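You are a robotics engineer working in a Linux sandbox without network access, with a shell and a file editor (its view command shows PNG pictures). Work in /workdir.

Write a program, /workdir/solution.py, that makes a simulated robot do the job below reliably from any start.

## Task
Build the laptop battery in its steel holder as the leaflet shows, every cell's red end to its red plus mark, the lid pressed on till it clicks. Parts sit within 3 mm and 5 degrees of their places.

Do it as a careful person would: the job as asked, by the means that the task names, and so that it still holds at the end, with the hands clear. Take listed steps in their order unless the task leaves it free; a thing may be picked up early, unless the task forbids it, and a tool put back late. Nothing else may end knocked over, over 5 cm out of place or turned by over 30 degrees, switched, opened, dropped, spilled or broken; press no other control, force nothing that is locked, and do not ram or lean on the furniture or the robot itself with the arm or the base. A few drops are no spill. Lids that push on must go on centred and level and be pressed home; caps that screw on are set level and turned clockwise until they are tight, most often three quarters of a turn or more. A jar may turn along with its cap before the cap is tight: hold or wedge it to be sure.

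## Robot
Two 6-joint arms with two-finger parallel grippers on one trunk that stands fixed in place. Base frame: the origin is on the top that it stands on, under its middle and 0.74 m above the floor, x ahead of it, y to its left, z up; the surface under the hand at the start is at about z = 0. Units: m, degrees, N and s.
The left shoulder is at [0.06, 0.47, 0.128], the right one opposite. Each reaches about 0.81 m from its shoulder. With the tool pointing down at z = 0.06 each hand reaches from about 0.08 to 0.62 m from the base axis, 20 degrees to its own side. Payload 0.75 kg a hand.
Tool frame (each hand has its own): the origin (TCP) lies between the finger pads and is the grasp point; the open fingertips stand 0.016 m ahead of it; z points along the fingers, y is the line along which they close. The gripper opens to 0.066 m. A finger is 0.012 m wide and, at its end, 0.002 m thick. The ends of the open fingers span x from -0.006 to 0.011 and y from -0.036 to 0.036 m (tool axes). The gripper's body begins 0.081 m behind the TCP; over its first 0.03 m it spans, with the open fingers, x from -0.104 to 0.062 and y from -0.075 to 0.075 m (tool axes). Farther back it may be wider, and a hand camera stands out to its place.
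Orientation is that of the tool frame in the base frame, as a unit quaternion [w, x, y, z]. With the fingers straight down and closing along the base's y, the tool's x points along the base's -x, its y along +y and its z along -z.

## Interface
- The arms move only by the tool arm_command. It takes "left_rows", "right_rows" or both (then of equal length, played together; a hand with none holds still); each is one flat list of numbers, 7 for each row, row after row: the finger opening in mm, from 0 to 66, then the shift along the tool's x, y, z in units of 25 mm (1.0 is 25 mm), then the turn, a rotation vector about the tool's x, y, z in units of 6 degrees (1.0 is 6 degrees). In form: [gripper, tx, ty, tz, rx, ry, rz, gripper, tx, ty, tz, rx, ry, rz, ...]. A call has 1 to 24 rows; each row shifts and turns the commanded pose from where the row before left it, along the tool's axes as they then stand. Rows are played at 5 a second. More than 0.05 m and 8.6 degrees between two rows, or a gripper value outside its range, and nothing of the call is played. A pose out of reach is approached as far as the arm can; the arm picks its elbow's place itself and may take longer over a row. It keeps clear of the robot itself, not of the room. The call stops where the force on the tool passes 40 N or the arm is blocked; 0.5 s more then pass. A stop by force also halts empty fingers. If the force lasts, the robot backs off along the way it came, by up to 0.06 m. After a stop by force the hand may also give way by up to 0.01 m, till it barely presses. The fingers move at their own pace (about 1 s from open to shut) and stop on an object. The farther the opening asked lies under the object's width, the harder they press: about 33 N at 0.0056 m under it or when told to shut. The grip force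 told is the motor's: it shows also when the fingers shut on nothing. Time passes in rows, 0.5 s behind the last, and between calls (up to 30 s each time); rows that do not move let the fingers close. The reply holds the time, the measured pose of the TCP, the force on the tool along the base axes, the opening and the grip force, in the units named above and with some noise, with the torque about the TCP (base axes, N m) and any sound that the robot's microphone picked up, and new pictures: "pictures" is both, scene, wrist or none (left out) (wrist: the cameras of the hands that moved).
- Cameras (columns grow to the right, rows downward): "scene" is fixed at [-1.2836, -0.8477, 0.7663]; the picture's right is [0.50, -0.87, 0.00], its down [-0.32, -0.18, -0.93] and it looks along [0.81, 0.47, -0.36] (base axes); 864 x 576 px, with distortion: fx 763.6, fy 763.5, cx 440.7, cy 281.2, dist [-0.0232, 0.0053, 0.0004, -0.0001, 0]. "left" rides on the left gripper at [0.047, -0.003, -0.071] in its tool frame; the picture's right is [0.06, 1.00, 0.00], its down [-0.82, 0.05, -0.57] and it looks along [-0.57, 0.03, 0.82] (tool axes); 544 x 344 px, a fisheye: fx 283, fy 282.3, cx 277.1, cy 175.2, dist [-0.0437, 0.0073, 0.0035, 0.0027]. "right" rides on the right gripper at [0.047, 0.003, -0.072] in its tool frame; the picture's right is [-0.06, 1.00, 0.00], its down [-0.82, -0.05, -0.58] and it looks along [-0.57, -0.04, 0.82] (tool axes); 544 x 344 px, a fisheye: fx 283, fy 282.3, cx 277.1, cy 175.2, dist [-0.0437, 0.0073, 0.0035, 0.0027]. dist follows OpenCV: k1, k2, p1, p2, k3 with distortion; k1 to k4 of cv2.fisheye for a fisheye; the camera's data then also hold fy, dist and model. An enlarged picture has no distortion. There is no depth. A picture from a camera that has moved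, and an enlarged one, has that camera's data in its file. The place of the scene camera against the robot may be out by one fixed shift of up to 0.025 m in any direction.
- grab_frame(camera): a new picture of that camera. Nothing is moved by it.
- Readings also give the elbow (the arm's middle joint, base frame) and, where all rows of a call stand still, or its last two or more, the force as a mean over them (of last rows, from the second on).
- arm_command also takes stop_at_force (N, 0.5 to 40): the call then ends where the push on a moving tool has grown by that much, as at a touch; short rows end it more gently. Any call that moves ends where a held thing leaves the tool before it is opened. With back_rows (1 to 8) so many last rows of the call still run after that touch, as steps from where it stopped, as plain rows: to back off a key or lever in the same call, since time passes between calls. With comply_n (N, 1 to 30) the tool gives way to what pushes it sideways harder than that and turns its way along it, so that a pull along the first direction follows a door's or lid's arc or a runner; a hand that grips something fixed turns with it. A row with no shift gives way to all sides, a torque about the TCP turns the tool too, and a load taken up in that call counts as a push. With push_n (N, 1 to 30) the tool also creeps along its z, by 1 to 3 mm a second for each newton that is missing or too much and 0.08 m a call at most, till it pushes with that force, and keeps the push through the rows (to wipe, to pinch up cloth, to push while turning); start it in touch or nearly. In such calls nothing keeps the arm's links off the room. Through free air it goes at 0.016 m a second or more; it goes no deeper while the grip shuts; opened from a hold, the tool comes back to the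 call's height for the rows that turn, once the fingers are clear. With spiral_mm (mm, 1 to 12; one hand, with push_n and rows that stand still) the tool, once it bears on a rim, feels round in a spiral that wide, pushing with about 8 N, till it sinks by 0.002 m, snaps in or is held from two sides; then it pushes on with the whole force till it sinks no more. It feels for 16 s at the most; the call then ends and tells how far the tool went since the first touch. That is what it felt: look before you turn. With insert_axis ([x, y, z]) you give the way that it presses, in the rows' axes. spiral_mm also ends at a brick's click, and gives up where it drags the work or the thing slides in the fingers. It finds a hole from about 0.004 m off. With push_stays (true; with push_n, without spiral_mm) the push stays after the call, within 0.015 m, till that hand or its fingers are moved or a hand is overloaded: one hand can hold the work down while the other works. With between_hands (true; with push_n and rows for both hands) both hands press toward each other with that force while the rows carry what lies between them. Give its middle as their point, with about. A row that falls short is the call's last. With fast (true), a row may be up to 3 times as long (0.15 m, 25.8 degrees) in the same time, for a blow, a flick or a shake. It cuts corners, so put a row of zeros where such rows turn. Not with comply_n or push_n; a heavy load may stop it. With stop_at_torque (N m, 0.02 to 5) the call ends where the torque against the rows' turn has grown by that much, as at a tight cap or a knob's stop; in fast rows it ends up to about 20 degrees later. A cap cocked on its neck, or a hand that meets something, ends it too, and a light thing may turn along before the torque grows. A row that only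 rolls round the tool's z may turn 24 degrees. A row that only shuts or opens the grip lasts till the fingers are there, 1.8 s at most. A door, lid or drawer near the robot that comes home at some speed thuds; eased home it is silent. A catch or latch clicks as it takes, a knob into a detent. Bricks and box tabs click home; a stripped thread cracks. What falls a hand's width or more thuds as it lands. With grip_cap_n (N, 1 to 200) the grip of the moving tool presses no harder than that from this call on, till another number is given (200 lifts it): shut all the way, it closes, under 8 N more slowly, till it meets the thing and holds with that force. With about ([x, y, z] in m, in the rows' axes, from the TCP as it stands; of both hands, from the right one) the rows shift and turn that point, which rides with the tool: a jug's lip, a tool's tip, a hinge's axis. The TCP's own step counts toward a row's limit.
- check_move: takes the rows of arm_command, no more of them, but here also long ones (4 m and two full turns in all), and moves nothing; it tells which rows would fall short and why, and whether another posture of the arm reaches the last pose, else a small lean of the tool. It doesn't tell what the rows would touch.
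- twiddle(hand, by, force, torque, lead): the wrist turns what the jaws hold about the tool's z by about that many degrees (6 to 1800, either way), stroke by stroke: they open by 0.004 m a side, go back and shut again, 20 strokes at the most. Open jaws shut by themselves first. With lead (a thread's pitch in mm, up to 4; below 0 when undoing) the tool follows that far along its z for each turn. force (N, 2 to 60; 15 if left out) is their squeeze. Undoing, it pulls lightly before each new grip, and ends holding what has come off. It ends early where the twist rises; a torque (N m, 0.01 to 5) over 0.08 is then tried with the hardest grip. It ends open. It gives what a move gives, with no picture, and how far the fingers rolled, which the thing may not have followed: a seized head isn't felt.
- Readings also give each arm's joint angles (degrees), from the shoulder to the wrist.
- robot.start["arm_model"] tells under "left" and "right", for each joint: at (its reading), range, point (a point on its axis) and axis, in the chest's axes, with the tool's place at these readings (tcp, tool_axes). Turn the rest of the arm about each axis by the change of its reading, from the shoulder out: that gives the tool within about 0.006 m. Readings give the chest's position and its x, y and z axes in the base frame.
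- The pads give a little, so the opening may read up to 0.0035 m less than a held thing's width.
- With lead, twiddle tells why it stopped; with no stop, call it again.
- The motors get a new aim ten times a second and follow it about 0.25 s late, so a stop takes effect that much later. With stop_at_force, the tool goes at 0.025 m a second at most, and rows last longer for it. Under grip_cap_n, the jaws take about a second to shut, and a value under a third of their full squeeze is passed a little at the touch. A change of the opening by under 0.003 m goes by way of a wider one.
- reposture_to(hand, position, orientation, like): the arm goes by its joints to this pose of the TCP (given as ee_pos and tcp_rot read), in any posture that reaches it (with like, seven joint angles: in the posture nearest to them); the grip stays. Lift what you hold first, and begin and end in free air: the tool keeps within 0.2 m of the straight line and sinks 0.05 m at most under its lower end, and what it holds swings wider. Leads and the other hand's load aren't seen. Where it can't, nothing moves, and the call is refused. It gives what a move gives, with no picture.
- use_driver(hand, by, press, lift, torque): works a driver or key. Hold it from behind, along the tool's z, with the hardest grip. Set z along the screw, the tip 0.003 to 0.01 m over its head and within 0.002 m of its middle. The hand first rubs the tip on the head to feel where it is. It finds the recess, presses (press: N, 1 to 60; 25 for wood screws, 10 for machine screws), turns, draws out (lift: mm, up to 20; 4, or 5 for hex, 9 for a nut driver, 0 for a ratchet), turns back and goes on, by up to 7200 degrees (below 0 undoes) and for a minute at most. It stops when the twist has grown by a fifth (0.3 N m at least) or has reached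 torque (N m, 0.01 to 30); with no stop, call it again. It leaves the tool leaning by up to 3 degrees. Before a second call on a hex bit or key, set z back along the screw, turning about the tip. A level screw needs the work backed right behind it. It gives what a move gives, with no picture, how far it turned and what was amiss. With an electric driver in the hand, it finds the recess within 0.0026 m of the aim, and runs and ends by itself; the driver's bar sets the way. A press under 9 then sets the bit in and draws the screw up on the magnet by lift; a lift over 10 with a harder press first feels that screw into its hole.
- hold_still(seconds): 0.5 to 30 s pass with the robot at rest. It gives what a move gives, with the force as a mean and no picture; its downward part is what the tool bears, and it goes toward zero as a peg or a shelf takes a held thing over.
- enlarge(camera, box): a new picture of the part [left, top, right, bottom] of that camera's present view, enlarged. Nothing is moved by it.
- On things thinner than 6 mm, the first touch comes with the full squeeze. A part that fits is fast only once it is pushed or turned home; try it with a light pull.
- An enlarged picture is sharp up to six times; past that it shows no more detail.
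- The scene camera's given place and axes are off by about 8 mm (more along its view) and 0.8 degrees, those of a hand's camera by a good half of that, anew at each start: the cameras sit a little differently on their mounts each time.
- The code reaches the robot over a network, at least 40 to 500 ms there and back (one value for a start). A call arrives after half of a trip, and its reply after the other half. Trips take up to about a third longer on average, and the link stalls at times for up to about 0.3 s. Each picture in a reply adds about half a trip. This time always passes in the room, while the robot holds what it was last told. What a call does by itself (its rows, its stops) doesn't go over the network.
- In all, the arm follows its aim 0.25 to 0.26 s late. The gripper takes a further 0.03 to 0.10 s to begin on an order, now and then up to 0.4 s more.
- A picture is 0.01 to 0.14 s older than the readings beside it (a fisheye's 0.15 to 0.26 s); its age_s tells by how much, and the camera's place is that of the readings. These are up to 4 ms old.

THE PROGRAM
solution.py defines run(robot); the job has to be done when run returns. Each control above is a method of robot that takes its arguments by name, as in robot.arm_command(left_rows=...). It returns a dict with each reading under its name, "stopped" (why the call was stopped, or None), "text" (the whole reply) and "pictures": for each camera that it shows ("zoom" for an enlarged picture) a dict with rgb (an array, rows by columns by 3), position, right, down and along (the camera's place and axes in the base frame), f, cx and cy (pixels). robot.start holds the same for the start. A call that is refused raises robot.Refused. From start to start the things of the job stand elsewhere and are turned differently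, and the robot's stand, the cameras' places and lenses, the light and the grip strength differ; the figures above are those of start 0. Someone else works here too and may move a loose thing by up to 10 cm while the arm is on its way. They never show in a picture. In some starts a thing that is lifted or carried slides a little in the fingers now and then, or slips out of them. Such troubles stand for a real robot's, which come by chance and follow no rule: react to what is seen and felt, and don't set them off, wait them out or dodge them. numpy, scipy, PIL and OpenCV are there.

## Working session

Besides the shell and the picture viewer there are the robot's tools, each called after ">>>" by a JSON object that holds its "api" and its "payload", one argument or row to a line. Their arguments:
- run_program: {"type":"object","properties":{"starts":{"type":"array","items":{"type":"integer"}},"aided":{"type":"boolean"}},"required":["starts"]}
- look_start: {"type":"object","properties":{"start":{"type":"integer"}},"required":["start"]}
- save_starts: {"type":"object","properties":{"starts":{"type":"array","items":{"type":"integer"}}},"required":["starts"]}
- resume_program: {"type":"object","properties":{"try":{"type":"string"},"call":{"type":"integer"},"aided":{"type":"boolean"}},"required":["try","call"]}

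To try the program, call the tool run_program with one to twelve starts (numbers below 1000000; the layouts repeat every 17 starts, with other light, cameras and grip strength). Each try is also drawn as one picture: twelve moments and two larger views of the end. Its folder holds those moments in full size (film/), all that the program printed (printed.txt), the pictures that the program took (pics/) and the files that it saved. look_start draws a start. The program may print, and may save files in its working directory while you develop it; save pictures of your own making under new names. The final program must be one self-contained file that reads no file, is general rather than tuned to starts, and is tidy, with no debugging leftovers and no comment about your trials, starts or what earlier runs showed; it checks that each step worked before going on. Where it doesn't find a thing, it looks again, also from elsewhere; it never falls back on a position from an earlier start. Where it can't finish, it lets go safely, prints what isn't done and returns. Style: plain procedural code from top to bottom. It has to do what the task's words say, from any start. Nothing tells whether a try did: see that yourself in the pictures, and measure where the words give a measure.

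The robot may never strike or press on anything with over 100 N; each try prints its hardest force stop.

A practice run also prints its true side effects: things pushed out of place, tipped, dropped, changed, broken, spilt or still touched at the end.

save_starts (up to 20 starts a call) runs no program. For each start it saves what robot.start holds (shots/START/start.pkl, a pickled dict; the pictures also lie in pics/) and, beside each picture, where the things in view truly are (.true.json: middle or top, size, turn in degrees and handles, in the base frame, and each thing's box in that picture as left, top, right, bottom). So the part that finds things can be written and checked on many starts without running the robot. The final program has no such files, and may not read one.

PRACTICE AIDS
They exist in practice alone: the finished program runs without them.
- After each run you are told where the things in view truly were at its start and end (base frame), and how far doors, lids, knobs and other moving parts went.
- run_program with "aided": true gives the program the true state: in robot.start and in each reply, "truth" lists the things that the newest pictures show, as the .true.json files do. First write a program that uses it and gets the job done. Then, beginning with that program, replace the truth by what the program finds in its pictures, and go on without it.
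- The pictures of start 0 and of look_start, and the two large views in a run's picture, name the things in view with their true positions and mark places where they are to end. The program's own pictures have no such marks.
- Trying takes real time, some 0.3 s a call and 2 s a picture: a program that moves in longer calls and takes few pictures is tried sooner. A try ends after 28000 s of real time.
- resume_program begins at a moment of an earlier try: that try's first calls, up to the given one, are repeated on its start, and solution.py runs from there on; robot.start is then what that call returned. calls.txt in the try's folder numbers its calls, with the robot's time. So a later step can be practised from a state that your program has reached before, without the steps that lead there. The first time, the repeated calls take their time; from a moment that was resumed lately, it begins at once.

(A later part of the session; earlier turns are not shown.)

```bash
cd /workdir/src; cat e_task.py f_fallen.py
```

```text
# ---------------------------------------------------------------- taking a part

# For each kind: the hand's pose on it; the width held; the openings to take it and to let it go; the height over its
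# seat at which it enters; the push that shows that it has landed; the width of the enlargements; how far behind the
# seat the hand stands to look at it; how it may move in the fingers and lie in its seat (a doubt and a search for each).
GRIPS = {"shell": {"hand": pose(z=3), "width": 55.3, "open": 66, "free": 66, "mouth": 8, "force": 6.5, "zoom": 0, "backs": (67, 20),
                   "slip": ((3, 0.2, 1.5, 1, 4, 1), (8, 0, 0, 0, 8, 0)), "play": ((2, 2, 2, 3, 2, 1), (3, 3, 4, 0, 0, 0))},
         "plate": {"hand": pose(z=10.5, yaw=90), "width": 3.6, "open": 16, "free": 30, "mouth": 10, "force": 3, "zoom": 190, "backs": (5, 30),
                   "slip": ((0.2, 3, 1, 2, 0.7, 0.7), (0, 9, 0, 0, 0, 0)), "play": ((1, 2, 2, 4, 4, 1), (3, 3, 4, 0, 0, 0))},
         "board": {"hand": pose(0, 2.4, 11.2), "width": 6.4, "open": 18, "free": 22, "mouth": 10, "force": 3.5, "zoom": 190, "backs": (45, 10),
                   "slip": ((3, 0.2, 1, 1, 0.05, 1), (8, 0, 0, 0, 0, 0)), "play": ((2, 1, 2, 4, 1, 1), (3, 2, 4, 0, 0, 0))},
         "cell": {"hand": pose(z=-4.5), "width": 18, "open": 25, "free": 21.5, "mouth": 0, "force": 6, "zoom": 190, "backs": (45, 10),
                  "slip": ((3, 0.2, 1.5, 0.01, 4, 1), (8, 0, 0, 0, 8, 0)), "play": ((0.02, 1, 4, 0.01, 8, 1), (0, 2, 7, 0, 12, 0))},
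         "lid": {"hand": pose(z=3.5), "width": 59, "open": 66, "free": 66, "mouth": 8, "force": 3, "zoom": 0, "backs": (67, 20),
                 "slip": ((3, 0.2, 1.5, 1, 4, 1), (8, 0, 0, 0, 8, 0)), "play": ((2, 2, 2, 3, 2, 1), (3, 3, 4, 0, 0, 0))},
         "fallen_plate": {"width": 17, "free": 48}, "fallen_board": {"width": 16, "free": 32}}


def facing(arm, frame):
    """No turn or a half turn, whichever makes a hand lined up with the frame look away from its shoulder."""
    return pose(yaw=180 * (frame[1, 0] * arm["sign"] > 0))


def usual_grip(arm, name):
    """The hand's pose on the part, turned so that it suits the arm at the holder."""
    holder = arm["things"]["holder"]
    return GRIPS[kind(name)]["hand"] @ (pose(yaw=180 * (holder[0, 1] < 0)) if kind(name) == "plate" else facing(arm, holder))


def choose_grip(arm, name):
    """The hand's pose on the part and the roll about the part's x that keeps the hand clear of the robot; None if none does."""
    grip, things = usual_grip(arm, name), arm["things"]
    by_shoulder = from_shoulder(arm, things[name]) < 200
    if kind(name) != "cell" and not by_shoulder:
        return grip, 0
    away = outward(arm, things[name][:3, 3]) if by_shoulder else unit(things[name][:3, 3] * (1, 1, 0))
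    for lean in (0, 7, 14, 20) if kind(name) == "cell" else (0,):
        roll = -lean * np.sign(away @ things[name][:3, 1])
        part, shallower = pose(*-6 * away) @ things[name] @ pose(roll=roll), pose(z=lean / 7) @ grip
        if in_reach(arm, route(arm, part @ pose(z=35) @ shallower) + [part @ shallower]):
            return shallower, roll
    return None


def draw_nearer(arm, name):
    """Draws a part, or the rack that it is in, a little away from the arm's foot."""
    things = arm["things"]
    if from_shoulder(arm, things[name]) > 200:
        raise RuntimeError(f"{name} is out of reach")
    middle, way = things[name][:3, 3], outward(arm, things[name][:3, 3])
    axis = things[name][:3, int(kind(name) == "cell")]
    spot = middle + 75 * axis * np.sign(axis @ way) + (0, 0, {"cell": -9, "lid": 14}.get(kind(name), 2))
    if name in RACKED and "rack" in things:
        spot = moved(things["rack"], (-68, 0, 5))
    drag(arm, spot, way, np.clip(172 - from_shoulder(arm, things[name]), 20, 32))


def roll_free(arm, name):
    """Rolls a cell that lies against something a little toward the open table."""
    things = arm["things"]
    middle, across = things[name][:3, 3], level(things[name])[:3, 1]
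    away = things["holder"][:3, 3] - middle
    for other in {"holder", "lid", "rack"} & set(things):
        if 0 < norm(gap_to(things, other, middle)) < 22:
            away = gap_to(things, other, middle)
    way = across * np.sign(across @ away)
    drag(arm, middle - 2 * way + (0, 0, 9), way, 18)


def holds(arm):
    return max(arm["width"] - 2.4, 0.25) < 1000 * reading(arm, "opening") < arm["width"] + 1.5


def shut_on(arm, name, grasp):
    """Shuts the fingers on the part, which has that pose in the hand's frame; tells whether they hold it."""
    set_opening(arm, 0, grip_cap_n=200)
    arm.update(held=name, grasp=grasp, width=GRIPS[kind(name)]["width"])
    return holds(arm)


def draw_out(arm):
    """Slides a long part out from under the arm's foot, just above the table."""
    hand = hand_pose(arm)
    for shift in range(0, 100, 5):
        shoulder = moved(inv(hand @ pose(shift)), arm["shoulder"])
        if norm(np.maximum(np.abs(shoulder[:2]) - (109, 30), 0)) > 125:
            break
    if shift:
        go(arm, hand @ pose(6, 0, 14, pitch=-3), hand @ pose(shift + 3, 0, 14, pitch=-3), stride=8)


def is_near(first, second, distance):
    return norm(first[:3, 3] - second[:3, 3]) < distance


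def pick(arm, name, grip, roll):
    spec, things = GRIPS[kind(name)], arm["things"]
    group = [other for other in RACKED if "rack" in things and other in things and is_near(things[other], things["rack"] @ RACKED[other], 10)]
    group = ["rack"] + group if name in group else [name]
    tilt = 0.4 if things[name][2, 2] > 0.9995 else 4
    tilts = (0.01 if kind(name) == "cell" else tilt, tilt)
    arm["opening"] = max(spec["open"], 45)
    travel(arm, things[name] @ pose(roll=roll) @ pose(z=55) @ grip)
    if measure(look(arm), things, group, (8, 8, 3, *tilts, 4), (15, 15, 0, 0, 0, 6)) < 0.4:
        raise RuntimeError(f"{name} is not where it was seen")
    go(arm, things[name] @ pose(roll=roll) @ pose(z=24) @ grip)
    view = look(arm, spec["zoom"] and 210, things[name][:3, 3])
    if measure(view, things, group, (2, 2, 2, *tilts, 1), (3, 3, 0, 0, 0, 0)) < 0.55:
        raise RuntimeError(f"{name} is not where it was seen")
    if name == "board":
        measure(view, things, [name], (2, 1, 0.5, 1, 0.1, 1), (5, 0, 0, 0, 0, 0))
    on_holder = is_near(things[name], seat_of(arm, name), 15)
    arm["opening"] = min(spec["open"], spec["free"]) if on_holder else spec["open"]
    part = things[name] @ pose(roll=roll)
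    height = glide(arm, part @ grip, part[:3, 2], force=4)
    ease(arm, 1.5)
    if kind(name) == "cell" and height + grip[2, 3] > 0.5 and not on_holder:
        rise(arm, 25)
        roll_free(arm, name)
        raise RuntimeError(f"the fingers do not get round {name}")
    if on_holder:
        set_opening(arm, 0, grip_cap_n=3)
    if not shut_on(arm, name, inv(grip) @ pose(z=-height)):
        raise RuntimeError(f"{name} was not gripped")
    if spec["width"] > 50:
        draw_out(arm)
    arm["homes"].setdefault(name, level(hand_pose(arm) @ arm["grasp"], part[2, 3]))
    rise(arm, 15)


def arm_for(arms, name):
    """The arm that holds the part or is nearest to it; if neither knows where it is, they look for it."""
    for arm in list(arms):
        if not any(name in other["things"] for other in arms):
            make_room(arms, arm)
            take_stock(arm)
    seeing = [arm for arm in arms if name in arm["things"]]
    if not seeing:
        raise RuntimeError(f"{name} was not found")
    make_room(arms, max(seeing, key=lambda arm: (arm["held"] == name, arm["things"][name][1, 3] * arm["sign"] + 150 * (arm is arms[0]))))
    return arms[0]


def make_room(arms, arm):
    """Parks the other arm, and puts this one first in the list."""
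    arms.sort(key=lambda other: other is not arm)
    park(arms[1])


# ---------------------------------------------------------------- building a part in

def off_seat(arm, name):
    return to_twist(inv(seat_of(arm, name)) @ arm["things"][name])


def over_seat(arm, height):
    """The hand's pose with the held part that high over its seat; in the front row the finger must land on the wall."""
    ahead = 1.0 if SEATS[arm["held"]][1, 3] == FRONT_ROW else 0.0
    return seat_of(arm, arm["held"]) @ pose(0, -ahead, height) @ inv(arm["grasp"])


def look_at_held(arm, zoom=True):
    """Corrects how the held part lies in the fingers, and gives the view."""
    name = arm["held"]
    view = look(arm, zoom and GRIPS[kind(name)]["zoom"], moved(hand_pose(arm), (-15, 0, -5)))
    held = {name: view["hand"] @ arm["grasp"]}
    measure(view, held, [name], *GRIPS[kind(name)]["slip"], least=0.2)
    arm["things"][name], arm["grasp"] = held[name], inv(view["hand"]) @ held[name]
    if not holds(arm):
        raise RuntimeError(f"{name} has slipped out of the fingers")
    return view


def bring(arm):
    """Carries the held part to its seat, and follows the holder if it has been moved.

    A wide part hides the holder, so the camera looks from beside it; that only tells whether it still stands there.
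    """
    wide, followed = GRIPS[kind(arm["held"])]["width"] > 50, False
    for _ in range(3):
        holder, shell = arm["things"]["holder"], arm["shell"]
        beside = pose(70 if holder[0, 3] < 180 else -70, 75 * arm["sign"]) if wide else np.eye(4)
        travel(arm, beside @ over_seat(arm, 48))
        if see_holder(arm, look_at_held(arm, zoom=False), 14):
            if wide and not followed and is_near(holder, arm["things"]["holder"], 5):
                arm["things"]["holder"], arm["shell"] = holder, shell
            return
        arm["things"]["holder"], followed = find_holder(arm)[0], True
    raise RuntimeError("the holder is not where it was seen")


def lower(arm, slack):
    """Lowers the held part into its seat; tells whether it went in, but for the slack."""
    name = arm["held"]
    spec = GRIPS[kind(name)]
    go(arm, over_seat(arm, 34 if kind(name) == "cell" else 27), stride=10)
    view = look_at_held(arm)
    if spec["width"] < 50:
        see_holder(arm, view)
    if name == "lid":
        # It centres itself from just over the rim; in the fingers it would jolt the shell and tip the plates.
        glide(arm, over_seat(arm, 0), mouth=spec["mouth"] + 1, force=spec["force"], beyond=-spec["mouth"])
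        set_opening(arm, spec["free"])
        return True
    height = glide(arm, over_seat(arm, 0), mouth=spec["mouth"], force=spec["force"], beyond=3)
    if kind(name) != "cell":
        return height < slack
    look_at_held(arm)
    off = off_seat(arm, name)
    print(name, "held", off.round(1))
    return off[2] < 8 + slack and abs(off[4]) < 12


def open_fingers(arm):
    """Opens the fingers round the held part; if they wedge between walls, it first takes the part a little higher."""
    opening = GRIPS[kind(arm["held"])]["free"]
    ease(arm, 1.5)
    for _ in range(3):
        set_opening(arm, opening, grip_cap_n=200)
        if 1000 * reading(arm, "opening") > opening - 1.3:
            return
        set_opening(arm, 0)
        slide(arm, np.array([0, 0, 1.0]), 2, 0.55)
    set_opening(arm, opening)


def let_go(arm):
    open_fingers(arm)
    arm["held"] = None
    rise(arm, 25)


def inspect(arm, name):
    """Looks slantwise at the part's seat; if the part is there, notes how it lies and gives the view."""
    things, spec = arm["things"], GRIPS[kind(name)]
    arm["opening"] = 66
    for back in spec["backs"]:
        things[name] = seat_of(arm, name)
        go(arm, level(things[name] @ usual_grip(arm, name), 58) @ pose(-back))
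        view = look(arm, spec["zoom"] and 220, things[name][:3, 3])
        see_holder(arm, view, 3)
        things[name] = seat_of(arm, name)
        if measure(view, things, [name], *spec["play"]) > 0.45:
            return view
    del things[name]
    return None


def is_seated(arm, name):
    if name not in arm["things"]:
        raise RuntimeError(f"{name} is not in its seat")
    off, points = off_seat(arm, name), np.vstack([body["points"] for body in SHAPES[kind(name)]])
    raised = (moved(from_twist(off), points) - points)[:, 2].max()
    print(name, "seated", off.round(1), round(raised, 1))
    return raised < (2.3 if name == "lid" else 3.3) and (kind(name) != "cell" or abs(off[4]) < 2.5)


def put_back(arm):
    """Lays the held part down where it was first taken."""
    home = arm["homes"][arm["held"]] @ inv(arm["grasp"])
    travel(arm, pose(z=30) @ home)
    glide(arm, home, force=3)
    arm["things"].pop(arm["held"], None)
    let_go(arm)


# ---------------------------------------------------------------- getting back a plate or the board that has fallen

# A fallen part's origin is at its middle, its x along it and its y toward its top edge. For each kind: its tint and
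# least score in a map; the rolls at which it may lie; its own frame in the fallen one; and the grips on it, each as the
# hand's x, the hand's yaw and the opening.
FALLEN = {"fallen_plate": {"tint": "pale", "least": 0.3, "rolls": (0, 45, -45), "own": pose(y=-8.5, roll=-90) @ pose(yaw=-90),
                           "grips": ((17, 0, 27), (-17, 0, 27), (0, 90, 48), (0, 0, 27))},
          "fallen_board": {"tint": "moss", "least": 0.02, "rolls": (0, 50, 90, 135, 180, 230, 310), "own": pose(y=-8, roll=-90) @ pose(yaw=180),
                           "grips": ((26, 0, 27), (-26, 0, 27), (47, 0, 27), (-47, 0, 27))}}


def ground(things, points):
    """The height of the table, or of the known things on it, at each point."""
    scene = [(pose(z=-1e5) @ place, SHAPES[kind(name)]) for name, place in things.items()]
    ways = unit(np.c_[points[:, :2], np.full(len(points), -1e5)])
    return np.maximum(1e5 + cast(scene, ways)[0] * ways[:, 2], 0)


def handy(arm, frame):
    """The frame or its half turn, whichever keeps the broad side of the hand from the mast and the shoulder."""
    return frame @ pose(yaw=180 * (frame[0, 0] < 2 * frame[1, 0] * arm["sign"]))


def examine(arm, name, spot):
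    """Looks closely for the fallen part, from both its sides; gives how plainly it shows, its pose and the views."""
    arm["opening"], views, tries = 66, [], []
    for side in (-22, 22):
        travel(arm, handy(arm, level(spot, 70)) @ pose(15, side))
        views.append(look(arm, 150 * (name == "fallen_plate"), spot[:3, 3]))
    for z, yaw, roll in corners((6, 20), (0, 180) if name == "fallen_board" else (0,), FALLEN[name]["rolls"]):
        model, start = [(pose(yaw=yaw, roll=roll), SHAPES[name])], level(spot, z)
        guess = scan(views[0], model, inv(views[0]["camera"]) @ start, (14, 12, 0, 0, 0, 6), 1.5)
        found = start @ from_twist(fit(views, model, lambda view, x: inv(view["camera"]) @ start @ from_twist(x), (12, 12, 6, 15, 10, 8),
                                       guess, (6, 4, 3, 2)))
        tries.append((np.mean([shown(view, model, inv(view["camera"]) @ found) for view in views]), found @ model[0][0]))
    return *max(tries, key=lambda found: found[0]), views


def is_reversed(views, plate):
    """Whether the plate's steel strip, which lies nearer to its top edge, is on the other side than the pose has it."""
    points, unlike = moved(plate, corners(range(-13, 14), (-3.5, 0, 3.5), (1.8 * np.sign(plate[2, 2]),))), np.zeros(3)
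    for view in views:
        picture = view["pictures"][-1]
        colours = np.log(sample(picture["rgb"], project(picture, moved(inv(view["camera"]), points)).reshape(-1, 3, 2)) + 8)
        change = gaussian_filter1d(colours - colours[:, 1:2], 2, axis=0)
        unlike += np.hypot(change.mean(2) / 3, change[..., 2] - change[..., 0]).mean(0)
    print("strip", unlike)
    return unlike[0] < unlike[2]


def find_fallen(arms, name):
    """The pose of the fallen part for the first arm of the list, which is the one that found it; None if neither does."""
    for arm in list(arms):
        make_room(arms, arm)
        view_holder(arm, 0)
        views = take_stock(arm)
        # The bright parts of these things would pass for a plate.
        bright = [other for other in ("holder", "shell", "lid") if other in arm["things"] and name == "fallen_plate"]
        for view in views:
            view["others"] += [(inv(view["camera"]) @ arm["things"][other], SHAPES[other]) for other in bright]
        for score, spot in match(views, SHAPES[name], 10, (FALLEN[name]["tint"],), (102, 130 * arm["sign"]), (153, 250), 3):
            if score > FALLEN[name]["least"] and norm(spot[:2, 3]) > 85 and from_shoulder(arm, spot) > 150:
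                score, spot, close = examine(arm, name, spot)
                print(name, score, to_twist(level(spot, spot[2, 3])).round(), spot[2, :3])
                if score > 0.6:
                    return spot @ pose(yaw=180 * (name == "fallen_plate" and is_reversed(close, spot)))
    return None


def grab(arm, name, spot, others, misses):
    """Lifts the fallen part with the grip that the other things hinder least, or a worse one after misses, if it can."""
    grips = []
    for x, yaw, opening in FALLEN[name]["grips"]:
        hand = handy(arm, put_at(level(spot), moved(spot, (x, 0, 0))) @ pose(yaw=yaw))
        under = ground(others, moved(hand, corners((-5, 0, 5), np.outer((-1, 1), opening / 2 + np.array([-3, 0, 3])).ravel(), (0,))))
        grips.append((max(under.max() - hand[2, 3], 0) // 1.5, hand, opening))
    _, hand, arm["opening"] = sorted(grips, key=lambda grip: grip[0])[misses % len(grips)]
    travel(arm, pose(z=30) @ hand)
    glide(arm, hand, force=2.5, beyond=4.5)
    ease(arm, -1.5)
    grasp = inv(hand_pose(arm)) @ spot
    if not shut_on(arm, name, put_at(grasp, grasp[:3, 3] * (1, 0, 1))):
        arm["width"] = 1000 * reading(arm, "opening") + 0.9
        if arm["width"] < 12 and not (abs(spot[2, 1]) > 0.5 and 1.2 < arm["width"] < 4.5):
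            let_go(arm)
            return
    rise(arm, 20)


def lay_flat(arm, others):
    """Lays the held part down on the clearest place of the table, tilted so that it falls on a face."""
    spots = [np.array(spot) for spot in corners(range(5, 230, 10), np.arange(0, 230, 20) * arm["sign"], (0,)) if norm(spot) > 150]
    spot = max(spots, key=lambda spot: min(norm(gap_to(others, name, spot + (0, y, 0))) for name in others for y in (-45, 0, 45)))
    along, normal = arm["grasp"][:3, 0], arm["grasp"][:3, 2] * np.sign(arm["grasp"][2, 2])
    roll = np.clip(np.degrees(np.arcsin(np.cross(normal, (0, 0, 1)) @ along)), -30, 30)
    hand = pose(yaw=-90 * arm["sign"]) @ from_twist(np.r_[0, 0, 0, roll * along])
    arm["homes"][arm["held"]] = put_at(hand @ arm["grasp"], spot + (0, 0, 6 + abs(roll) / 3))
    put_back(arm)


def lean_in(arm, goal):
    """Leans the hand in over the holder, and gives the holder's pose as the arm sees it from there."""
    travel(arm, upright_at_hub(arm, goal))
    go(arm, goal)
    seen = {name: arm["things"][name] for name in ("holder", "shell")}
    measure(look(arm), seen, list(seen), (6, 6, 6, 1, 1, 1), (12, 12, 12, 0, 0, 0))
    return seen["holder"]


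def hand_over(arms, name):
    """Holds the fallen part out, for the other hand to take by its top edge; the board's top edge is told by its width."""
    giver, taker = arms
    for _ in range(2):
        make_room(arms, taker)
        view_holder(taker, 0)
        make_room(arms, giver)
        offer = pose(np.clip(taker["things"]["holder"][0, 3], 150, 190), 0, 160, -90 * giver["sign"], -45)
        holder = lean_in(giver, offer @ pose(yaw=-90 * np.sign(giver["grasp"][1, 1])))
        held = inv(holder) @ hand_pose(giver) @ giver["grasp"]
        part, given_at = held @ FALLEN[giver["held"]]["own"], inv(giver["grasp"])[0, 3]
        part = part @ pose(yaw=180 * (kind(name) == "plate" and part[0, 0] < 0))
        aside = -np.sign(given_at) * max(22 - abs(given_at), 0) * held[:3, 0]
        grip = pose(*aside @ part[:3, :3]) @ usual_grip(taker, name)
        arms.reverse()
        taker["opening"] = 24
        goal = lean_in(taker, taker["things"]["holder"] @ part @ grip @ pose(z=35)) @ part @ grip
        height = glide(taker, goal, goal[:3, 2], force=3)
        ease(taker)
        if shut_on(taker, name, inv(grip) @ pose(z=-height)):
            set_opening(giver, 30)
            giver["held"], taker["things"][name] = None, goal @ inv(grip)
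            park(giver)
            return
        set_opening(taker, 24)
        taker["held"], giver["grasp"] = None, giver["grasp"] @ pose(yaw=180 * (name == "board"))
        park(taker)
    raise RuntimeError(f"{name} was not passed on")


def retrieve(arms, name):
    """Finds a plate or the board that has slipped out of the fingers; one that does not stand is brought upright into a hand."""
    fallen, misses = "fallen_" + kind(name), 0
    for _ in range(7):
        for arm in [arm for arm in arms if arm["held"]]:
            make_room(arms, arm)
            lay_flat(arm, arm["others"])
        spot = find_fallen(arms, fallen)
        arm = arms[0]
        for other in arms:
            other["things"] = {key: place for key, place in other["things"].items() if key not in (name, fallen)}
        if spot is None:
            travel(arm, seat_of(arm, name) @ pose(z=48) @ usual_grip(arm, name))
            inspect(arm, name)
            return
        if name == "board" and spot[2, 1] > 0.75:
            arm["things"][name] = put_at(level(spot @ FALLEN[fallen]["own"]), moved(spot, (0, 5, 2.4))) @ pose(0, -2.4, -13)
            return
        arm["others"] = arm["things"]
        grab(arm, fallen, spot, arm["things"], misses)
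        misses = 0 if arm["held"] else misses + 1
        if arm["held"] and arm["width"] == GRIPS[fallen]["width"] and abs(spot[2, 2]) > 0.95 and abs(arm["grasp"][0, 3]) > 12:
            hand_over(arms, name)
            return
    raise RuntimeError(f"{name} has fallen and could not be taken up")
```

```bash
cd /workdir/src; cat g_job.py z_dev.py e13.py e14.py seed.py; cat sm.py rs.sh mk.py rc.py raw.py v.py ed.py
```

```text
# ---------------------------------------------------------------- setting parts upright and closing the lid

PLATES = ("plate 1", "plate 2")
LEAN = 0.8  # how far the top of an upright plate may seem to be from over its slot


def lean_of(arm, view, name):
    """How far the bright top of a plate is from over its slot, along the holder's x; zero if the view does not show it well."""
    picture, frame = view["pictures"][0], inv(view["camera"]) @ seat_of(arm, name)
    xs, width = np.arange(-8, 8, 0.1), 38
    points = moved(frame, corners(xs, range(-16, 17), (16.45,)))
    pixels = project(picture, points)
    free = (in_picture(picture, pixels) & (cast(view["others"], unit(points))[1] == "")).reshape(len(xs), -1).all(0)
    if free.sum() < 6 or abs(inv(frame)[0, 3]) > 105:
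        return 0.0
    whiteness = np.median(sample(picture["rgb"], pixels.reshape(len(xs), -1, 2)).min(2)[:, free], 1)
    rise = gaussian_filter1d(whiteness, 2, order=1)
    lean = xs[np.argmax(rise[:-width] - rise[width:]) + width // 2]
    print(name, "lean", lean)
    return lean


def straighten(arms, name):
    """Pushes a leaning plate upright with the edge of one finger, between the rows of cells; tells whether it had to."""
    arm = arms[0]
    turn = facing(arm, arm["things"]["holder"])
    for count in range(4):
        lean = lean_of(arm, view_holder(arm, SEATS[name][0, 3] + 20 * turn[0, 0], 220, SEATS[name][:3, 3]), name)
        if abs(lean) < LEAN:
            return count > 0
        side, seat = np.sign(lean), seat_of(arm, name)
        start = seat @ pose(17 * side, 34.5, 13.5) @ turn
        go(arm, pose(z=22) @ start)
        glide(arm, start, force=3)
        ease(arm)
        for _ in range(30):
            gap = side * moved(inv(seat), hand_pose(arm)[:3, 3])[0] - 7.5
            if gap < 3.5:
                view = look(arm)
                if gap < -1.5 or see_holder(arm, view) and side * lean_of(arm, view, name) < 0.5:
                    break
            inch(arm, start, -side * seat[:3, 0], 1.5 if gap > 4.5 else 0.6)
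        go(arm, seat @ pose(24 * side, 34.5, 17) @ turn, stride=4)
        rise(arm, 20)
    raise RuntimeError(f"{name} does not stay upright")


def board_lean(arm):
    """How many degrees the board leans to the rear, from where its connector is against the shell's wall."""
    view = view_holder(arm, 0, 100, (0, 22, 28))
    things = dict(arm["things"], board=seat_of(arm, "board") @ pose(y=0.8))
    if measure(view, things, ["board"], (2, 1, 0.01, 0.01, 0.01, 0.3), (3, 0, 0, 0, 0, 0)) < SHOWN:
        raise RuntimeError("the board is not in its slot")
    return ((inv(things["shell"]) @ things["board"])[1, 3] - 19.59) / 0.155


def right_board(arms):
    """Tips a leaning board toward the cells with one finger, which levers its foot to the back of the slot, and eases it back."""
    arm = arms[0]
    for count in range(8):
        lean = board_lean(arm)
        print("board", "lean", lean)
        if lean < 1.2 + count / 4:
            return
        shell = arm["things"]["shell"]
        glide(arm, shell @ pose(0, -2.5, 16) @ facing(arm, shell), force=3)
        ease(arm, 3)
        slide(arm, -shell[:3, 1], 9 + moved(inv(arm["things"]["holder"]), hand_pose(arm)[:3, 3])[1])
        print("board", "pushed", moved(inv(arm["things"]["holder"]), hand_pose(arm)[:3, 3]).round(1))
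        go(arm, pose(*16 * shell[:3, 1] + (0, 0, 2)) @ hand_pose(arm), stride=0.35)
        rise(arm, 20)
    raise RuntimeError("the board does not stay upright")


def set_upright(arms):
    """Sets the board and the plates upright, till one round finds nothing to do."""
    for _ in range(4):
        right_board(arms)
        if not any([straighten(arms, name) for name in PLATES]):
            return
    raise RuntimeError("the plates do not stay upright")


def press_lid(arms):
    """Presses on the lid with the shut fingers till it snaps; the push leans so that the soft arm does not drag it."""
    arm = arms[0]
    for x in (0, 45, -45):
        arm["opening"] = 0
        spot = seat_of(arm, "lid") @ pose(x, 0, 15) @ facing(arm, arm["things"]["holder"])
        travel(arm, pose(z=25) @ spot)
        glide(arm, spot, force=2.5, beyond=4)
        way = unit((0, 0, -1) - 0.5 * outward(arm, spot[:3, 3]))
        snapped = any(press(arm, way, force) for force in (10, 19, 24, 30))
        for force in (8, 1):
            press(arm, way, force)
        slide(arm, -way, 3)
        rise(arm, 20)
        if snapped:
            inspect(arm, "lid")
            if not is_seated(arm, "lid"):
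                raise RuntimeError("the lid does not sit level")
            return
    raise RuntimeError("the lid has not clicked")


# ---------------------------------------------------------------- the job

def build_in(arms, name):
    """Fetches the part and sets it into its seat; gives the view that shows it there."""
    if name in RACKED and any(name in arm["homes"] for arm in arms) and not any(arm["held"] == name for arm in arms):
        retrieve(arms, name)
    for _ in range(6):
        arm = arm_for(arms, name)
        if not arm["held"]:
            grip = choose_grip(arm, name)
            if not grip:
                draw_nearer(arm, name)
                take_stock(arm)
                continue
            if GRIPS[kind(name)]["width"] > 50:
                view_holder(arm, -67 * facing(arm, arm["things"]["holder"])[0, 0])
            pick(arm, name, *grip)
            if name == "lid" and is_near(arm["things"][name], seat_of(arm, name), 60):
                put_back(arm)
                set_upright(arms)
                continue
        bring(arm)
        # A part that has slid down in the fingers lands early, so the slack grows from try to try.
        for slack in (2.4, 3, 3.6, 4.2, 4.8, 5.4):
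            if lower(arm, slack):
                break
            ease(arm)
            rise(arm, 30)
        else:
            raise RuntimeError(f"{name} does not go in")
        let_go(arm)
        view = inspect(arm, name)
        if is_seated(arm, name):
            arm["built"].append(name)
            return view
    raise RuntimeError(f"{name} does not sit in its seat")


def back_off(arm):
    """After a trouble: opens fingers that have lost their part, lifts the hand and forgets the loose things."""
    if arm["held"] and not holds(arm):
        set_opening(arm, GRIPS[kind(arm["held"])]["free"])
        arm["held"] = None
    if hand_pose(arm)[2, 3] < 50:
        rise(arm, 25)
    if not arm["held"]:
        arm["things"] = {name: place for name, place in arm["things"].items() if name in arm["built"] + ["holder"]}


def attempt(step, arms, *details):
    """Does a step of the job, and starts it again after a trouble."""
    for left in reversed(range(6)):
        try:
            return step(arms, *details)
        except (RuntimeError, arms[0]["robot"].Refused) as trouble:
            print("trouble", trouble)
            back_off(arms[0])
            if not left:
                raise


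def get_ready(arms, arm):
    make_room(arms, arm)
    calibrate(arm)
    take_stock(arm)


def clear_away(arm):
    """Puts back what the hand still holds, and takes the hand out of the way."""
    if arm["held"]:
        put_back(arm)
    arm["opening"] = 66
    park(arm)


def run(robot):
    built = []
    arms = [new_arm(robot, side, built) for side in ("left", "right")]
    try:
        for arm in arms:
            go(arm, pose(220, 330 * arm["sign"], 210), pose(220, 330 * arm["sign"], 200, -90 * arm["sign"]))
        for arm in list(arms):
            attempt(get_ready, arms, arm)
        for name in SEATS:
            if name == "lid":
                attempt(set_upright, arms)
            view = attempt(build_in, arms, name)
            for plate in [plate for plate in PLATES if plate in built and name != "lid" and abs(lean_of(arms[0], view, plate)) > LEAN]:
                attempt(straighten, arms, plate)
        attempt(press_lid, arms)
        print("The battery is built and its lid has clicked.")
    except (RuntimeError, robot.Refused) as trouble:
        print(f"Stopped, as {trouble}. Not done:", ", ".join([name for name in SEATS if name not in built] + ["pressing the lid on"]))
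    for arm in arms:
        try:
            clear_away(arm)
        except (RuntimeError, robot.Refused) as trouble:
            print(f"The {arm['side']} hand is not clear: {trouble}")


# ---- development only ----
import pickle as _pickle, re as _re, time as _time, traceback as _tb
np.set_printoptions(precision=2,suppress=True,linewidth=200)
_D={'n':0}
def _say(*a):
    if 'txt' in _D: print(_D['n'],*a,file=_D['txt'],flush=True)
def _strip(x):
    if isinstance(x,dict): return {k:_strip(v) for k,v in x.items() if k not in('rgb','robot')}
    if isinstance(x,(list,tuple)): return type(x)(_strip(v) for v in x)
    return x
def _put(x): _pickle.dump(_strip(x),_D['log']); _D['log'].flush()
class _Rec:
    def __init__(s,robot):
        s._r=robot; s.start=robot.start; s.Refused=robot.Refused; _put(('start',{},robot.start))
    def __getattr__(s,n):
        f=getattr(s._r,n)
        def call(**k):
            _D['n']+=1
            if _D['n']>1700: raise ValueError('too long')
            try: r=f(**k)
            except s.Refused as e:
                _say('REFUSED',n,e); raise
            for c,p in r.get('pictures',{}).items(): p['file']='%03d_%s.png'%(_D['n'],c)
            x=[l for l in r['text'].split('\n') if not _re.match('left_|right_|chest|time_s|right joints allow|left joints allow|stops so far',l)]
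            if x and n not in('enlarge','grab_frame','check_move'): _say('TEXT',r['stopped'],' | '.join(x)[:400])
            if 'truth' in r: _D['truth']=r['truth']
            _put((n,k,r)); return r
        return call
def _wrap(name,after,before=None):
    f=globals()[name]
    def g(*a,**k):
        b=before(*a,**k) if before else None; t=_time.process_time(); out=f(*a,**k); after(out,b,_time.process_time()-t,*a,**k); return out
    globals()[name]=g
def _m(out,b,t,view,things,names,doubt,*spans,riders=(),least=0):
    _put(('measure',dict(n=_D['n'],view=view,things=b,names=list(names),doubt=doubt,spans=spans,riders=list(riders),after=dict(things)),out))
    _say('measure',names[0],len(names),'%.2f'%out,to_twist(inv(b[names[0]])@things[names[0]]).round(1),'%.1fs'%t)
def _note():
    if 'job' in _D: _put(('note',_D['job'],None))
def _state(about):
    T=_D.get('truth',[]); sh=[x for x in T if 'holder' in x['name']]; w=str(about).split()[0] if about else ''
    if not sh: return ''
    S=pose(*1000*np.array(sh[0]['centre']),sh[0]['yaw']); out=[]
    for x in T:
        p=moved(inv(S),1000*np.array(x['centre']))
        if w in x['name'] and about in SEATS and norm(p[:2]-SEATS[about][:2,3])<14: out.append('(%.0f,%.0f,z%.0f,t%d)'%(*(p[:2]-SEATS[about][:2,3]),1000*x['centre'][2],x['tilt']))
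    return ' '.join(out)
def _near(name,p): return [((1000*np.array(x['centre'])).round().tolist(),x['yaw'],x['tilt']) for x in _D.get('truth',[]) if name[-5:] in x['name'] and norm(1000*np.array(x['centre'])-p[:3,3])<40]
def _all(tag): _say(tag,' '.join(n[:2]+_state(n) for n in SEATS))
_print=print
def print(*a,**k):
    if 'file' in k: _print(*a,**k)
    else: _say('PRINT',*[round(x,2) if isinstance(x,float) else x for x in a],'|',_state(a[0] if a and isinstance(a[0],str) else '')); _D.get('loud') and _print(*a)
_run=run
def run(robot):
    _D['log']=open('log.pkl','wb'); _D['txt']=open('dev.txt','w')
    _wrap('measure',_m,lambda view,things,*a,**k:dict(things))
    _wrap('match',lambda out,b,t,views,shape,h,tints,*a:(_put(('match',dict(views=views,args=(h,tints)+a),out)),_say('match',tints,[(round(float(s),2),int(p[0,3]),int(p[1,3]),int(bearing(p[:,0]))) for s,p in out],'%.1fs'%t)))
    _wrap('calibrate',lambda out,b,t,arm:(_say('calibrate',arm['errors'],to_twist(arm['eye']@inv(b)),to_twist(arm['things']['holder']),'%.1fs'%t),_put(('arm',arm,None))),lambda arm:arm['eye'])
    _wrap('slide',lambda out,b,t,arm,way,*a:_say('slide',_D['n']-b[0],'steps',(hand_pose(arm)-b[1])[:3,3].round(1),reading(arm,'contact_force')),lambda arm,*a:(_D['n'],hand_pose(arm)))
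    _wrap('new_arm',lambda out,*a:(_D.setdefault('job',[]).append(out),_put(('arm',out,None))))
    _wrap('drag',lambda *a:None,lambda arm,*a:_say('PRINT drag',*a))
    _wrap('press_lid',lambda *a:None,lambda *a:_all('before press'))
    _wrap('set_upright',lambda *a:_all('upright'))
    _wrap('glide',lambda out,b,t,arm,goal,*a,**k:(_put(('glide',dict(arm=arm,goal=goal,n0=b,n=_D['n']),out)),_say('glide',_D['n']-b,'steps h=%.1f'%out,to_twist(inv(goal)@hand_pose(arm)).round(1),reading(arm,'contact_force'))),lambda *a,**k:_D['n'])
    _wrap('set_opening',lambda out,b,t,arm,*a,**k:_say('opening',a,1000*reading(arm,'opening'),reading(arm,'grip_force')))
    _wrap('pick',lambda *a,**k:None,lambda arm,name,g,roll:_say('== pick',name,arm['side'],'roll',roll,'d=%d'%from_shoulder(arm,arm['things'][name]),'t=',arm['reply']['time_s']))
    _wrap('examine',lambda out,b,t,arm,name,spot:(_put(('note',dict(examine=name,spot=spot,out=out,truth=_D.get('truth'),arm=arm,n=_D['n']),None)),_say('TRUE',_near(name,out[1]),'%.0fs'%t)))
    _wrap('hand_over',lambda *a:None,lambda *a:_say('PRINT hand_over'))
    _wrap('lay_flat',lambda *a:None,lambda *a:_say('PRINT lay_flat'))
    _wrap('lean_in',lambda out,b,t,arm,goal:_say('PRINT lean_in',arm['side'],reading(arm,'joint angles')[4:],to_twist(inv(arm['things']['holder'])@out).round(1),(arm['things']['holder']@inv(out)@hand_pose(arm)-hand_pose(arm))[:3,3].round(1)))
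    _wrap('shut_on',lambda *a:None,lambda arm,*a:hand_pose(arm)[2,3]>100 and [look(x,200,hand_pose(x)[:3,3]) for x in _D['job']])
    for _n in ('choose_grip','pick','bring','park','lower','inspect','straighten','right_board','back_off','take_stock','press_lid','retrieve','hand_over','grab','lay_flat'): _wrap(_n,lambda *a,**k:_note(),lambda *a,**k:_note())
    try: _run(_Rec(robot))
    except Exception: _say(_tb.format_exc()); _print('CRASH')
    _all('END')
def _drop(arm,name,rng):
    u=rng.random()
    if u<.25: goals=route(arm,over_seat(arm,48))+[pose(*rng.uniform(-15,15,2))@over_seat(arm,rng.uniform(30,48))]
    else: goals=route(arm,over_seat(arm,48))
    rows=rows_through(arm,goals); k=len(rows) if u<.25 else rng.integers(1,len(rows)) if u<.8 else len(rows)-rng.integers(1,7)
    play(arm,rows[:k])
    if name!='board': go(arm,pose(z=10)@hand_pose(arm)@pose(yaw=rng.normal()*20,roll=rng.choice([-25,25])))
    _say('PRINT induced drop',name,k,len(rows),hand_pose(arm)[:3,3]); set_opening(arm,24); arm['held']=None
    raise RuntimeError('induced')
def _run(robot):
    global bring
    built=[]; arms=[new_arm(robot,s,built) for s in ('left','right')]; rng=np.random.default_rng(SEED+int(1e7*robot.start['left_ee_pos'][0])); todo={'plate 1','plate 2','board'}; old=bring
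    def bring(arm):
        if arm['held'] in todo: todo.remove(arm['held']); _drop(arm,arm['held'],rng)
        old(arm)
    for arm in arms: go(arm, pose(220, 330 * arm["sign"], 210), pose(220, 330 * arm["sign"], 200, -90 * arm["sign"]))
    for arm in list(arms): attempt(get_ready,arms,arm)
    for name in ('shell','plate 1','plate 2','board'):
        for k in range(4):
            try: build_in(arms,name); break
            except (RuntimeError,robot.Refused) as e: print('trouble',e); back_off(arms[0])
        else: return
    view_holder(arms[0],0); print('lid has clicked')
def _run(robot):
    arms=_job(robot); arms.sort(key=lambda a:not a['held']); hand_over(arms,'plate 1'); build_in(arms,'plate 1')
SEED=1
import sys,glob,re
for d in sorted(glob.glob('/workdir/runs/%03d_*'%int(sys.argv[1])),key=lambda d:int(d.split('start')[1])):
    L=open(d+'/dev.txt').read().split('\n'); out=[]; last=None; part=''; picks={}
    for l in L:
        m=re.match(r'(\d+) == pick (.*) (left|right)',l)
        if m: part=m[2]; picks[part]=picks.get(part,0)+1
        m=re.match(r'(\d+) PRINT (trouble|Stopped|The \w+ hand) (.*) \|',l)
        if m:
            if m[3]==last: out[-1]+='*'
            else: out.append('%s[%s]%s'%(m[1],part,m[3][:38]))
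            last=m[3]
        if 'Traceback' in l: out.append('CRASH')
    def tl(tag):
        x=[l for l in L if re.match(r'\d+ '+tag,l)]
        return ''.join(re.findall(r'(?:pl|bo)\([^)]*,t(\d+)\)',x[-1]) and [t+',' for t in re.findall(r'(?:pl|bo)\([^)]*,t(\d+)\)',x[-1])]) if x else '-'
    ok=any('lid has clicked' in l for l in L)
    print(d.split('start')[1],'DONE' if ok else 'FAIL','tilts',tl('upright'),tl('before press'),tl('END'),'repicks',{k:v for k,v in picks.items() if v>1},'|','; '.join(out))
for d in ../runs/0$1_start${2:-*}; do echo == $d; grep "PRINT\|TRUE\|Error\|REFUSED\|END\|File\|opening (0" $d/dev.txt | grep -v "TRUE \[\]\|fallen_..... 0\.[0-3]\|shell seated" | sed 's/PRINT //; s/\.0\b//g; s/  */ /g' | cut -c1-120 | head -${3:-40}; done
# usage: mk.py RUN CALL exp.py  -> dev solution with the state at that call embedded as ARMS, THINGS
from v import *
import base64, subprocess
L=load(sys.argv[1]); n=int(sys.argv[2]); arms={}; things={}; c=-1; job=None
for t,k,r in L:
    if t=='arm': arms[k['side']]=k
    elif t=='glide': arms[k['arm']['side']]=k['arm']; last=k['arm']['side']
    elif t=='measure': things=k['after']
    elif t=='note': job=k; last=None
    elif t!='match':
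        c+=1
        if c>n: break
def plain(x):
    if isinstance(x,np.ndarray): return 'np.array(%r)'%x.tolist()
    if isinstance(x,dict): return '{'+','.join('%r:%s'%(k,plain(v)) for k,v in x.items() if k!='reply')+'}'
    if isinstance(x,list): return '['+','.join(map(plain,x))+']'
    if isinstance(x,np.generic): return repr(x.item())
    return repr(x)
open('_state.py','w').write('\nARMS=%s\nTHINGS=%s\nJOB=%s\nLAST=%r\n'%(plain(arms),plain(things),plain(job),last)+'''
def _arms(robot):
    for a in ARMS.values(): a.update(robot=robot,reply=robot.start); _put(('arm',a,None))
    return ARMS
def _job(robot):
    built=JOB[0]['built']; _D['job']=JOB
    for a in JOB:
        if a['side']==LAST: a.update(ARMS[LAST])
        a.update(robot=robot,reply=robot.start,built=built); _put(('arm',a,None))
    JOB.sort(key=lambda a:hand_pose(a)[2,3])
    return JOB
def _all(tag): _say(tag,' '.join(n[:2]+_state(n) for n in SEATS))
def _truth(arm,name):
    return [((1000*np.array(x['centre'])).round().tolist(),x['yaw'],x['tilt']) for x in arm['reply'].get('truth',[]) if name in x['name']]
''')
subprocess.run(['./build.sh','z_dev.py','_state.py']+sys.argv[3:])
# rc.py RUN DEVCALL -> the line of calls.txt with the same robot time
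from v import *
C=calls(load(sys.argv[1])); t=C[int(sys.argv[2])][2]['time_s']; print(t)
import re
for l in open(rundir(sys.argv[1])+'/calls.txt'):
    if any(abs(float(x)-t)<.25 for x in re.findall(r'\d+\.\d',l)): print(l.strip()[:100])
from v import *
ims=[]
for a in sys.argv[1:]:
    if ':' in a: run=a; L=load(run)
    else:
        for f in sorted(f for f in FILES[run] if f.startswith(f'{int(a.rstrip("z")):03d}_') and (not a.endswith('z') or 'zoom' in f)):
            ims.append(bright(cv2.imread(rundir(run)+'/pics/'+FILES[run][f])[...,::-1],f'{run} {a}'))
ims.sort(key=lambda i:i.shape[0]); sheet(ims,min(3,len(ims)))
import os; os.environ['OMP_NUM_THREADS']=os.environ['OPENBLAS_NUM_THREADS']='1'
from main import *
import main, pickle, sys, glob
np.set_printoptions(precision=2,suppress=True,linewidth=200)
def rundir(run):
    a,b=run.split(':'); return f'/workdir/runs/{int(a):03d}_start{b}'
def load(run):
    out=[]
    with open(rundir(run)+'/log.pkl','rb') as f:
        while True:
            try: out.append(pickle.load(f))
            except (EOFError,pickle.UnpicklingError): break
    files=sorted((os.path.basename(f) for f in glob.glob(rundir(run)+'/pics/*.png')),key=lambda f:int(f.split('_')[0]))
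    mine=[p['file'] for t,k,r in calls(out)[1:] for p in r.get('pictures',{}).values()]
    FILES[run]={}
    for cam in ('left','right','zoom','scene'):
        m=[f for f in mine if cam in f]; g=[f for f in files if cam in f]
        FILES[run].update(zip(m,g[len(g)-len(m):]))
    return out
FILES={}
def calls(L): return [l for l in L if l[0] not in('measure','match','arm','glide','note')]
def fill(run,view):
    for p in view['pictures']: p['rgb']=cv2.imread(rundir(run)+'/pics/'+FILES[run][p['file']])[...,::-1].copy()
    return view
def sheet(ims,cols,out='m1.png',scale=1):
    w=max(i.shape[1] for i in ims); rows=[]
    for k in range(0,len(ims),cols):
        g=ims[k:k+cols]; W=np.zeros((max(i.shape[0] for i in g),w*cols,3),np.uint8)
        for j,i in enumerate(g): W[:i.shape[0],j*w:j*w+i.shape[1]]=i
        rows.append(W)
    W=np.vstack(rows)
    if scale!=1: W=cv2.resize(W,None,fx=scale,fy=scale,interpolation=cv2.INTER_AREA if scale<1 else cv2.INTER_CUBIC)
    cv2.imwrite('/workdir/pics/'+out,W[...,::-1])
def bright(rgb,label):
    im=np.ascontiguousarray((255*(rgb/255)**.65).astype(np.uint8)); cv2.putText(im,label,(3,14),0,.5,(255,255,0),1,cv2.LINE_AA); return im
def overlay(im,p,view,things,names):
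    lens=inv(view['camera']); others=view['others']+[(lens@things[n],SHAPES[kind(n)]) for n in things if n not in names]
    b=outline(p,lens,[(things[n],SHAPES[kind(n)]) for n in names],others)
    if len(b['points'])<2: return
    find_edges(b,4); ok=(b['clear']>.2)&(norm(b['edges']-b['pixels'],axis=1)<1.6)
    for q,o in zip(b['pixels'],ok): cv2.circle(im,tuple(np.round(q*16).astype(int)),12,(0,255,0) if o else (255,0,255),-1,cv2.LINE_AA,4)
def images(run,ns,L=None):
    L=L or load(run); ims=[]
    for n in ns:
        for f in sorted(f for f in FILES[run] if f.startswith(f'{n:03d}_')):
            im=bright(cv2.imread(rundir(run)+'/pics/'+FILES[run][f])[...,::-1],f'{run} {n}'); done=set()
            for t,k,r in L[::-1]:
                if t=='measure':
                    for p in k['view']['pictures']:
                        if p['file']==os.path.basename(f) and not set(k['names'])<=done:
                            if not done: things=k['after']
                            fill(run,k['view']); overlay(im,p,k['view'],things,[m for m in k['names'] if m not in done and m in things]); done|=set(k['names'])
            ims.append(im)
    return ims
if __name__=='__main__':
    ims=[]
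    for a in sys.argv[1:]:
        if ':' in a: run=a; L=load(run)
        elif '-' in a: ims+=images(run,range(int(a.split('-')[0]),int(a.split('-')[1])+1),L)
        else: ims+=images(run,[int(a)],L)
    ims.sort(key=lambda i:i.shape[0]); sheet(ims,min(3,len(ims)))
import re
def sub(f,a,b):
    s=open(f).read(); assert s.count(a)==1,(f,a,s.count(a)); open(f,'w').write(s.replace(a,b))
def fn(f,name,b):
    s=open(f).read(); m=re.search(r'^def %s\(.*?(?=^def |^# ---|^[A-Z]+ = |\Z)'%name,s,re.S|re.M); open(f,'w').write(s[:m.start()]+(b.strip('\n')+'\n\n\n' if b else '')+s[m.end():])
```

```bash
cd /workdir/src; sed -n 1,45p ../runs/039_start20/dev.txt | cut -c1-170; python3 -W ignore v.py 39:20 34 35 36 37 45 48 49
```

```text
0 PRINT hand_over
3 measure holder 2 0.97 [ 0.2  0.  -0.2 -0.1  0.1  0. ] 0.4s
3 measure holder 1 0.94 [ 0.1 -0.1  0.  -0.  -0.   0. ] 0.1s
3 measure shell 1 0.98 [-0.1  0.1 -0.   0.   0.  -0. ] 0.2s
8 measure holder 2 0.92 [ 0.2  2.1  1.8  0.6  0.5 -0.7] 0.4s
8 PRINT lean_in right [  23.1   26.8 -124.2] [ 0.2  2.1  1.8  0.6  0.5 -0.7] [-0.7  1.4 -1.7]
12 measure holder 2 0.97 [-0.3  0.8  1.   0.  -0.4 -0. ] 0.3s
12 PRINT lean_in left [19.6 29.3 66.6] [-0.3  0.8  1.   0.  -0.4 -0. ] [-0.3 -1.8 -0.9]
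32 glide 20 steps h=0.1 [-0.5  4.2  0.1  0.2 -0.1  0.2] [-0.7  2.4 -0.4]
38 opening (0,) 2.7 29.5
39 opening (30,) 29.9 0.1
45 measure plate 1 1 0.16 [0. 0. 0. 0. 0. 0.] 0.0s
45 measure holder 2 0.94 [-0.8  0.3 -0.5 -0.  -0.2  0.1] 0.3s
45 measure holder 1 0.98 [ 0.2 -0.   0.  -0.  -0.  -0. ] 0.1s
45 measure shell 1 0.92 [-0.2  0.  -0.  -0.  -0.   0. ] 0.2s
48 measure plate 1 1 0.20 [ 0.  0. -0.  0.  0.  0.] 0.1s
48 measure holder 2 0.89 [ 0.1  0.2 -0.  -0.2 -0.1  0.1] 0.4s
48 measure holder 1 0.96 [ 0.1 -0.   0.  -0.  -0.  -0. ] 0.1s
48 measure shell 1 0.85 [-0.1  0.  -0.  -0.  -0.   0. ] 0.3s
65 glide 17 steps h=4.6 [-0.2  0.1  4.6 -0.5 -0.1  0. ] [-0.7  1.   7.6]
70 measure plate 1 1 0.19 [-0.  0.  0.  0. -0. -0.] 0.1s
70 measure holder 2 0.89 [ 0.3  0.1 -0.1 -0.2 -0.2 -0.1] 0.4s
70 measure holder 1 0.95 [-0.2  0.   0.  -0.   0.   0. ] 0.1s
70 measure shell 1 0.86 [ 0.2 -0.   0.  -0.  -0.  -0. ] 0.3s
91 glide 21 steps h=4.8 [ 0.1  0.2  4.8 -1.9  0.1 -0.1] [-0.2  1.5  5.6]
96 measure plate 1 1 0.18 [-0. -0.  0.  0. -0. -0.] 0.1s
96 measure holder 2 0.89 [ 0.2 -0.3 -0.3 -0.2 -0.2 -0. ] 0.4s
96 measure holder 1 0.96 [-0.2  0.   0.  -0.   0.   0. ] 0.1s
96 measure shell 1 0.86 [ 0.2 -0.   0.  -0.  -0.  -0. ] 0.3s
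116 glide 20 steps h=5.2 [ 0.2 -0.5  5.2 -2.   0.3  0.2] [-1.   1.3  6.5]
121 measure plate 1 1 0.18 [ 0.  0.  0. -0.  0. -0.] 0.1s
121 measure holder 2 0.89 [ 0.2  0.   0.  -0.2 -0.1  0.1] 0.4s
121 measure holder 1 0.96 [-0. -0.  0. -0. -0. -0.] 0.1s
121 measure shell 1 0.85 [ 0.  0. -0. -0. -0.  0.] 0.4s
145 glide 24 steps h=-2.1 [-0.9 -0.4 -2.1 -1.5  0.5  0. ] [-1.4  1.8  3.9]
147 opening (30,) 29.7 0.1
151 measure holder 2 0.88 [-0.3 -0.  -0.3 -0.4 -0.2 -0. ] 0.4s
151 measure holder 1 0.89 [-0.1 -0.1  0.  -0.  -0.  -0. ] 0.1s
151 measure shell 1 0.89 [ 0.1  0.1 -0.  -0.  -0.   0. ] 0.3s
151 measure plate 1 1 0.64 [ 0.3  2.9  2.8 -0.7 -2.1 -0.4] 0.1s
151 PRINT plate 1 seated [ 0.3  2.9  2.8 -0.7 -2.1 -0.4] 3.1 | (0,2,z23,t0)
151 END sh(0,1,z18,t0) pl(0,2,z23,t0) pl bo ce ce ce ce ce ce li
```

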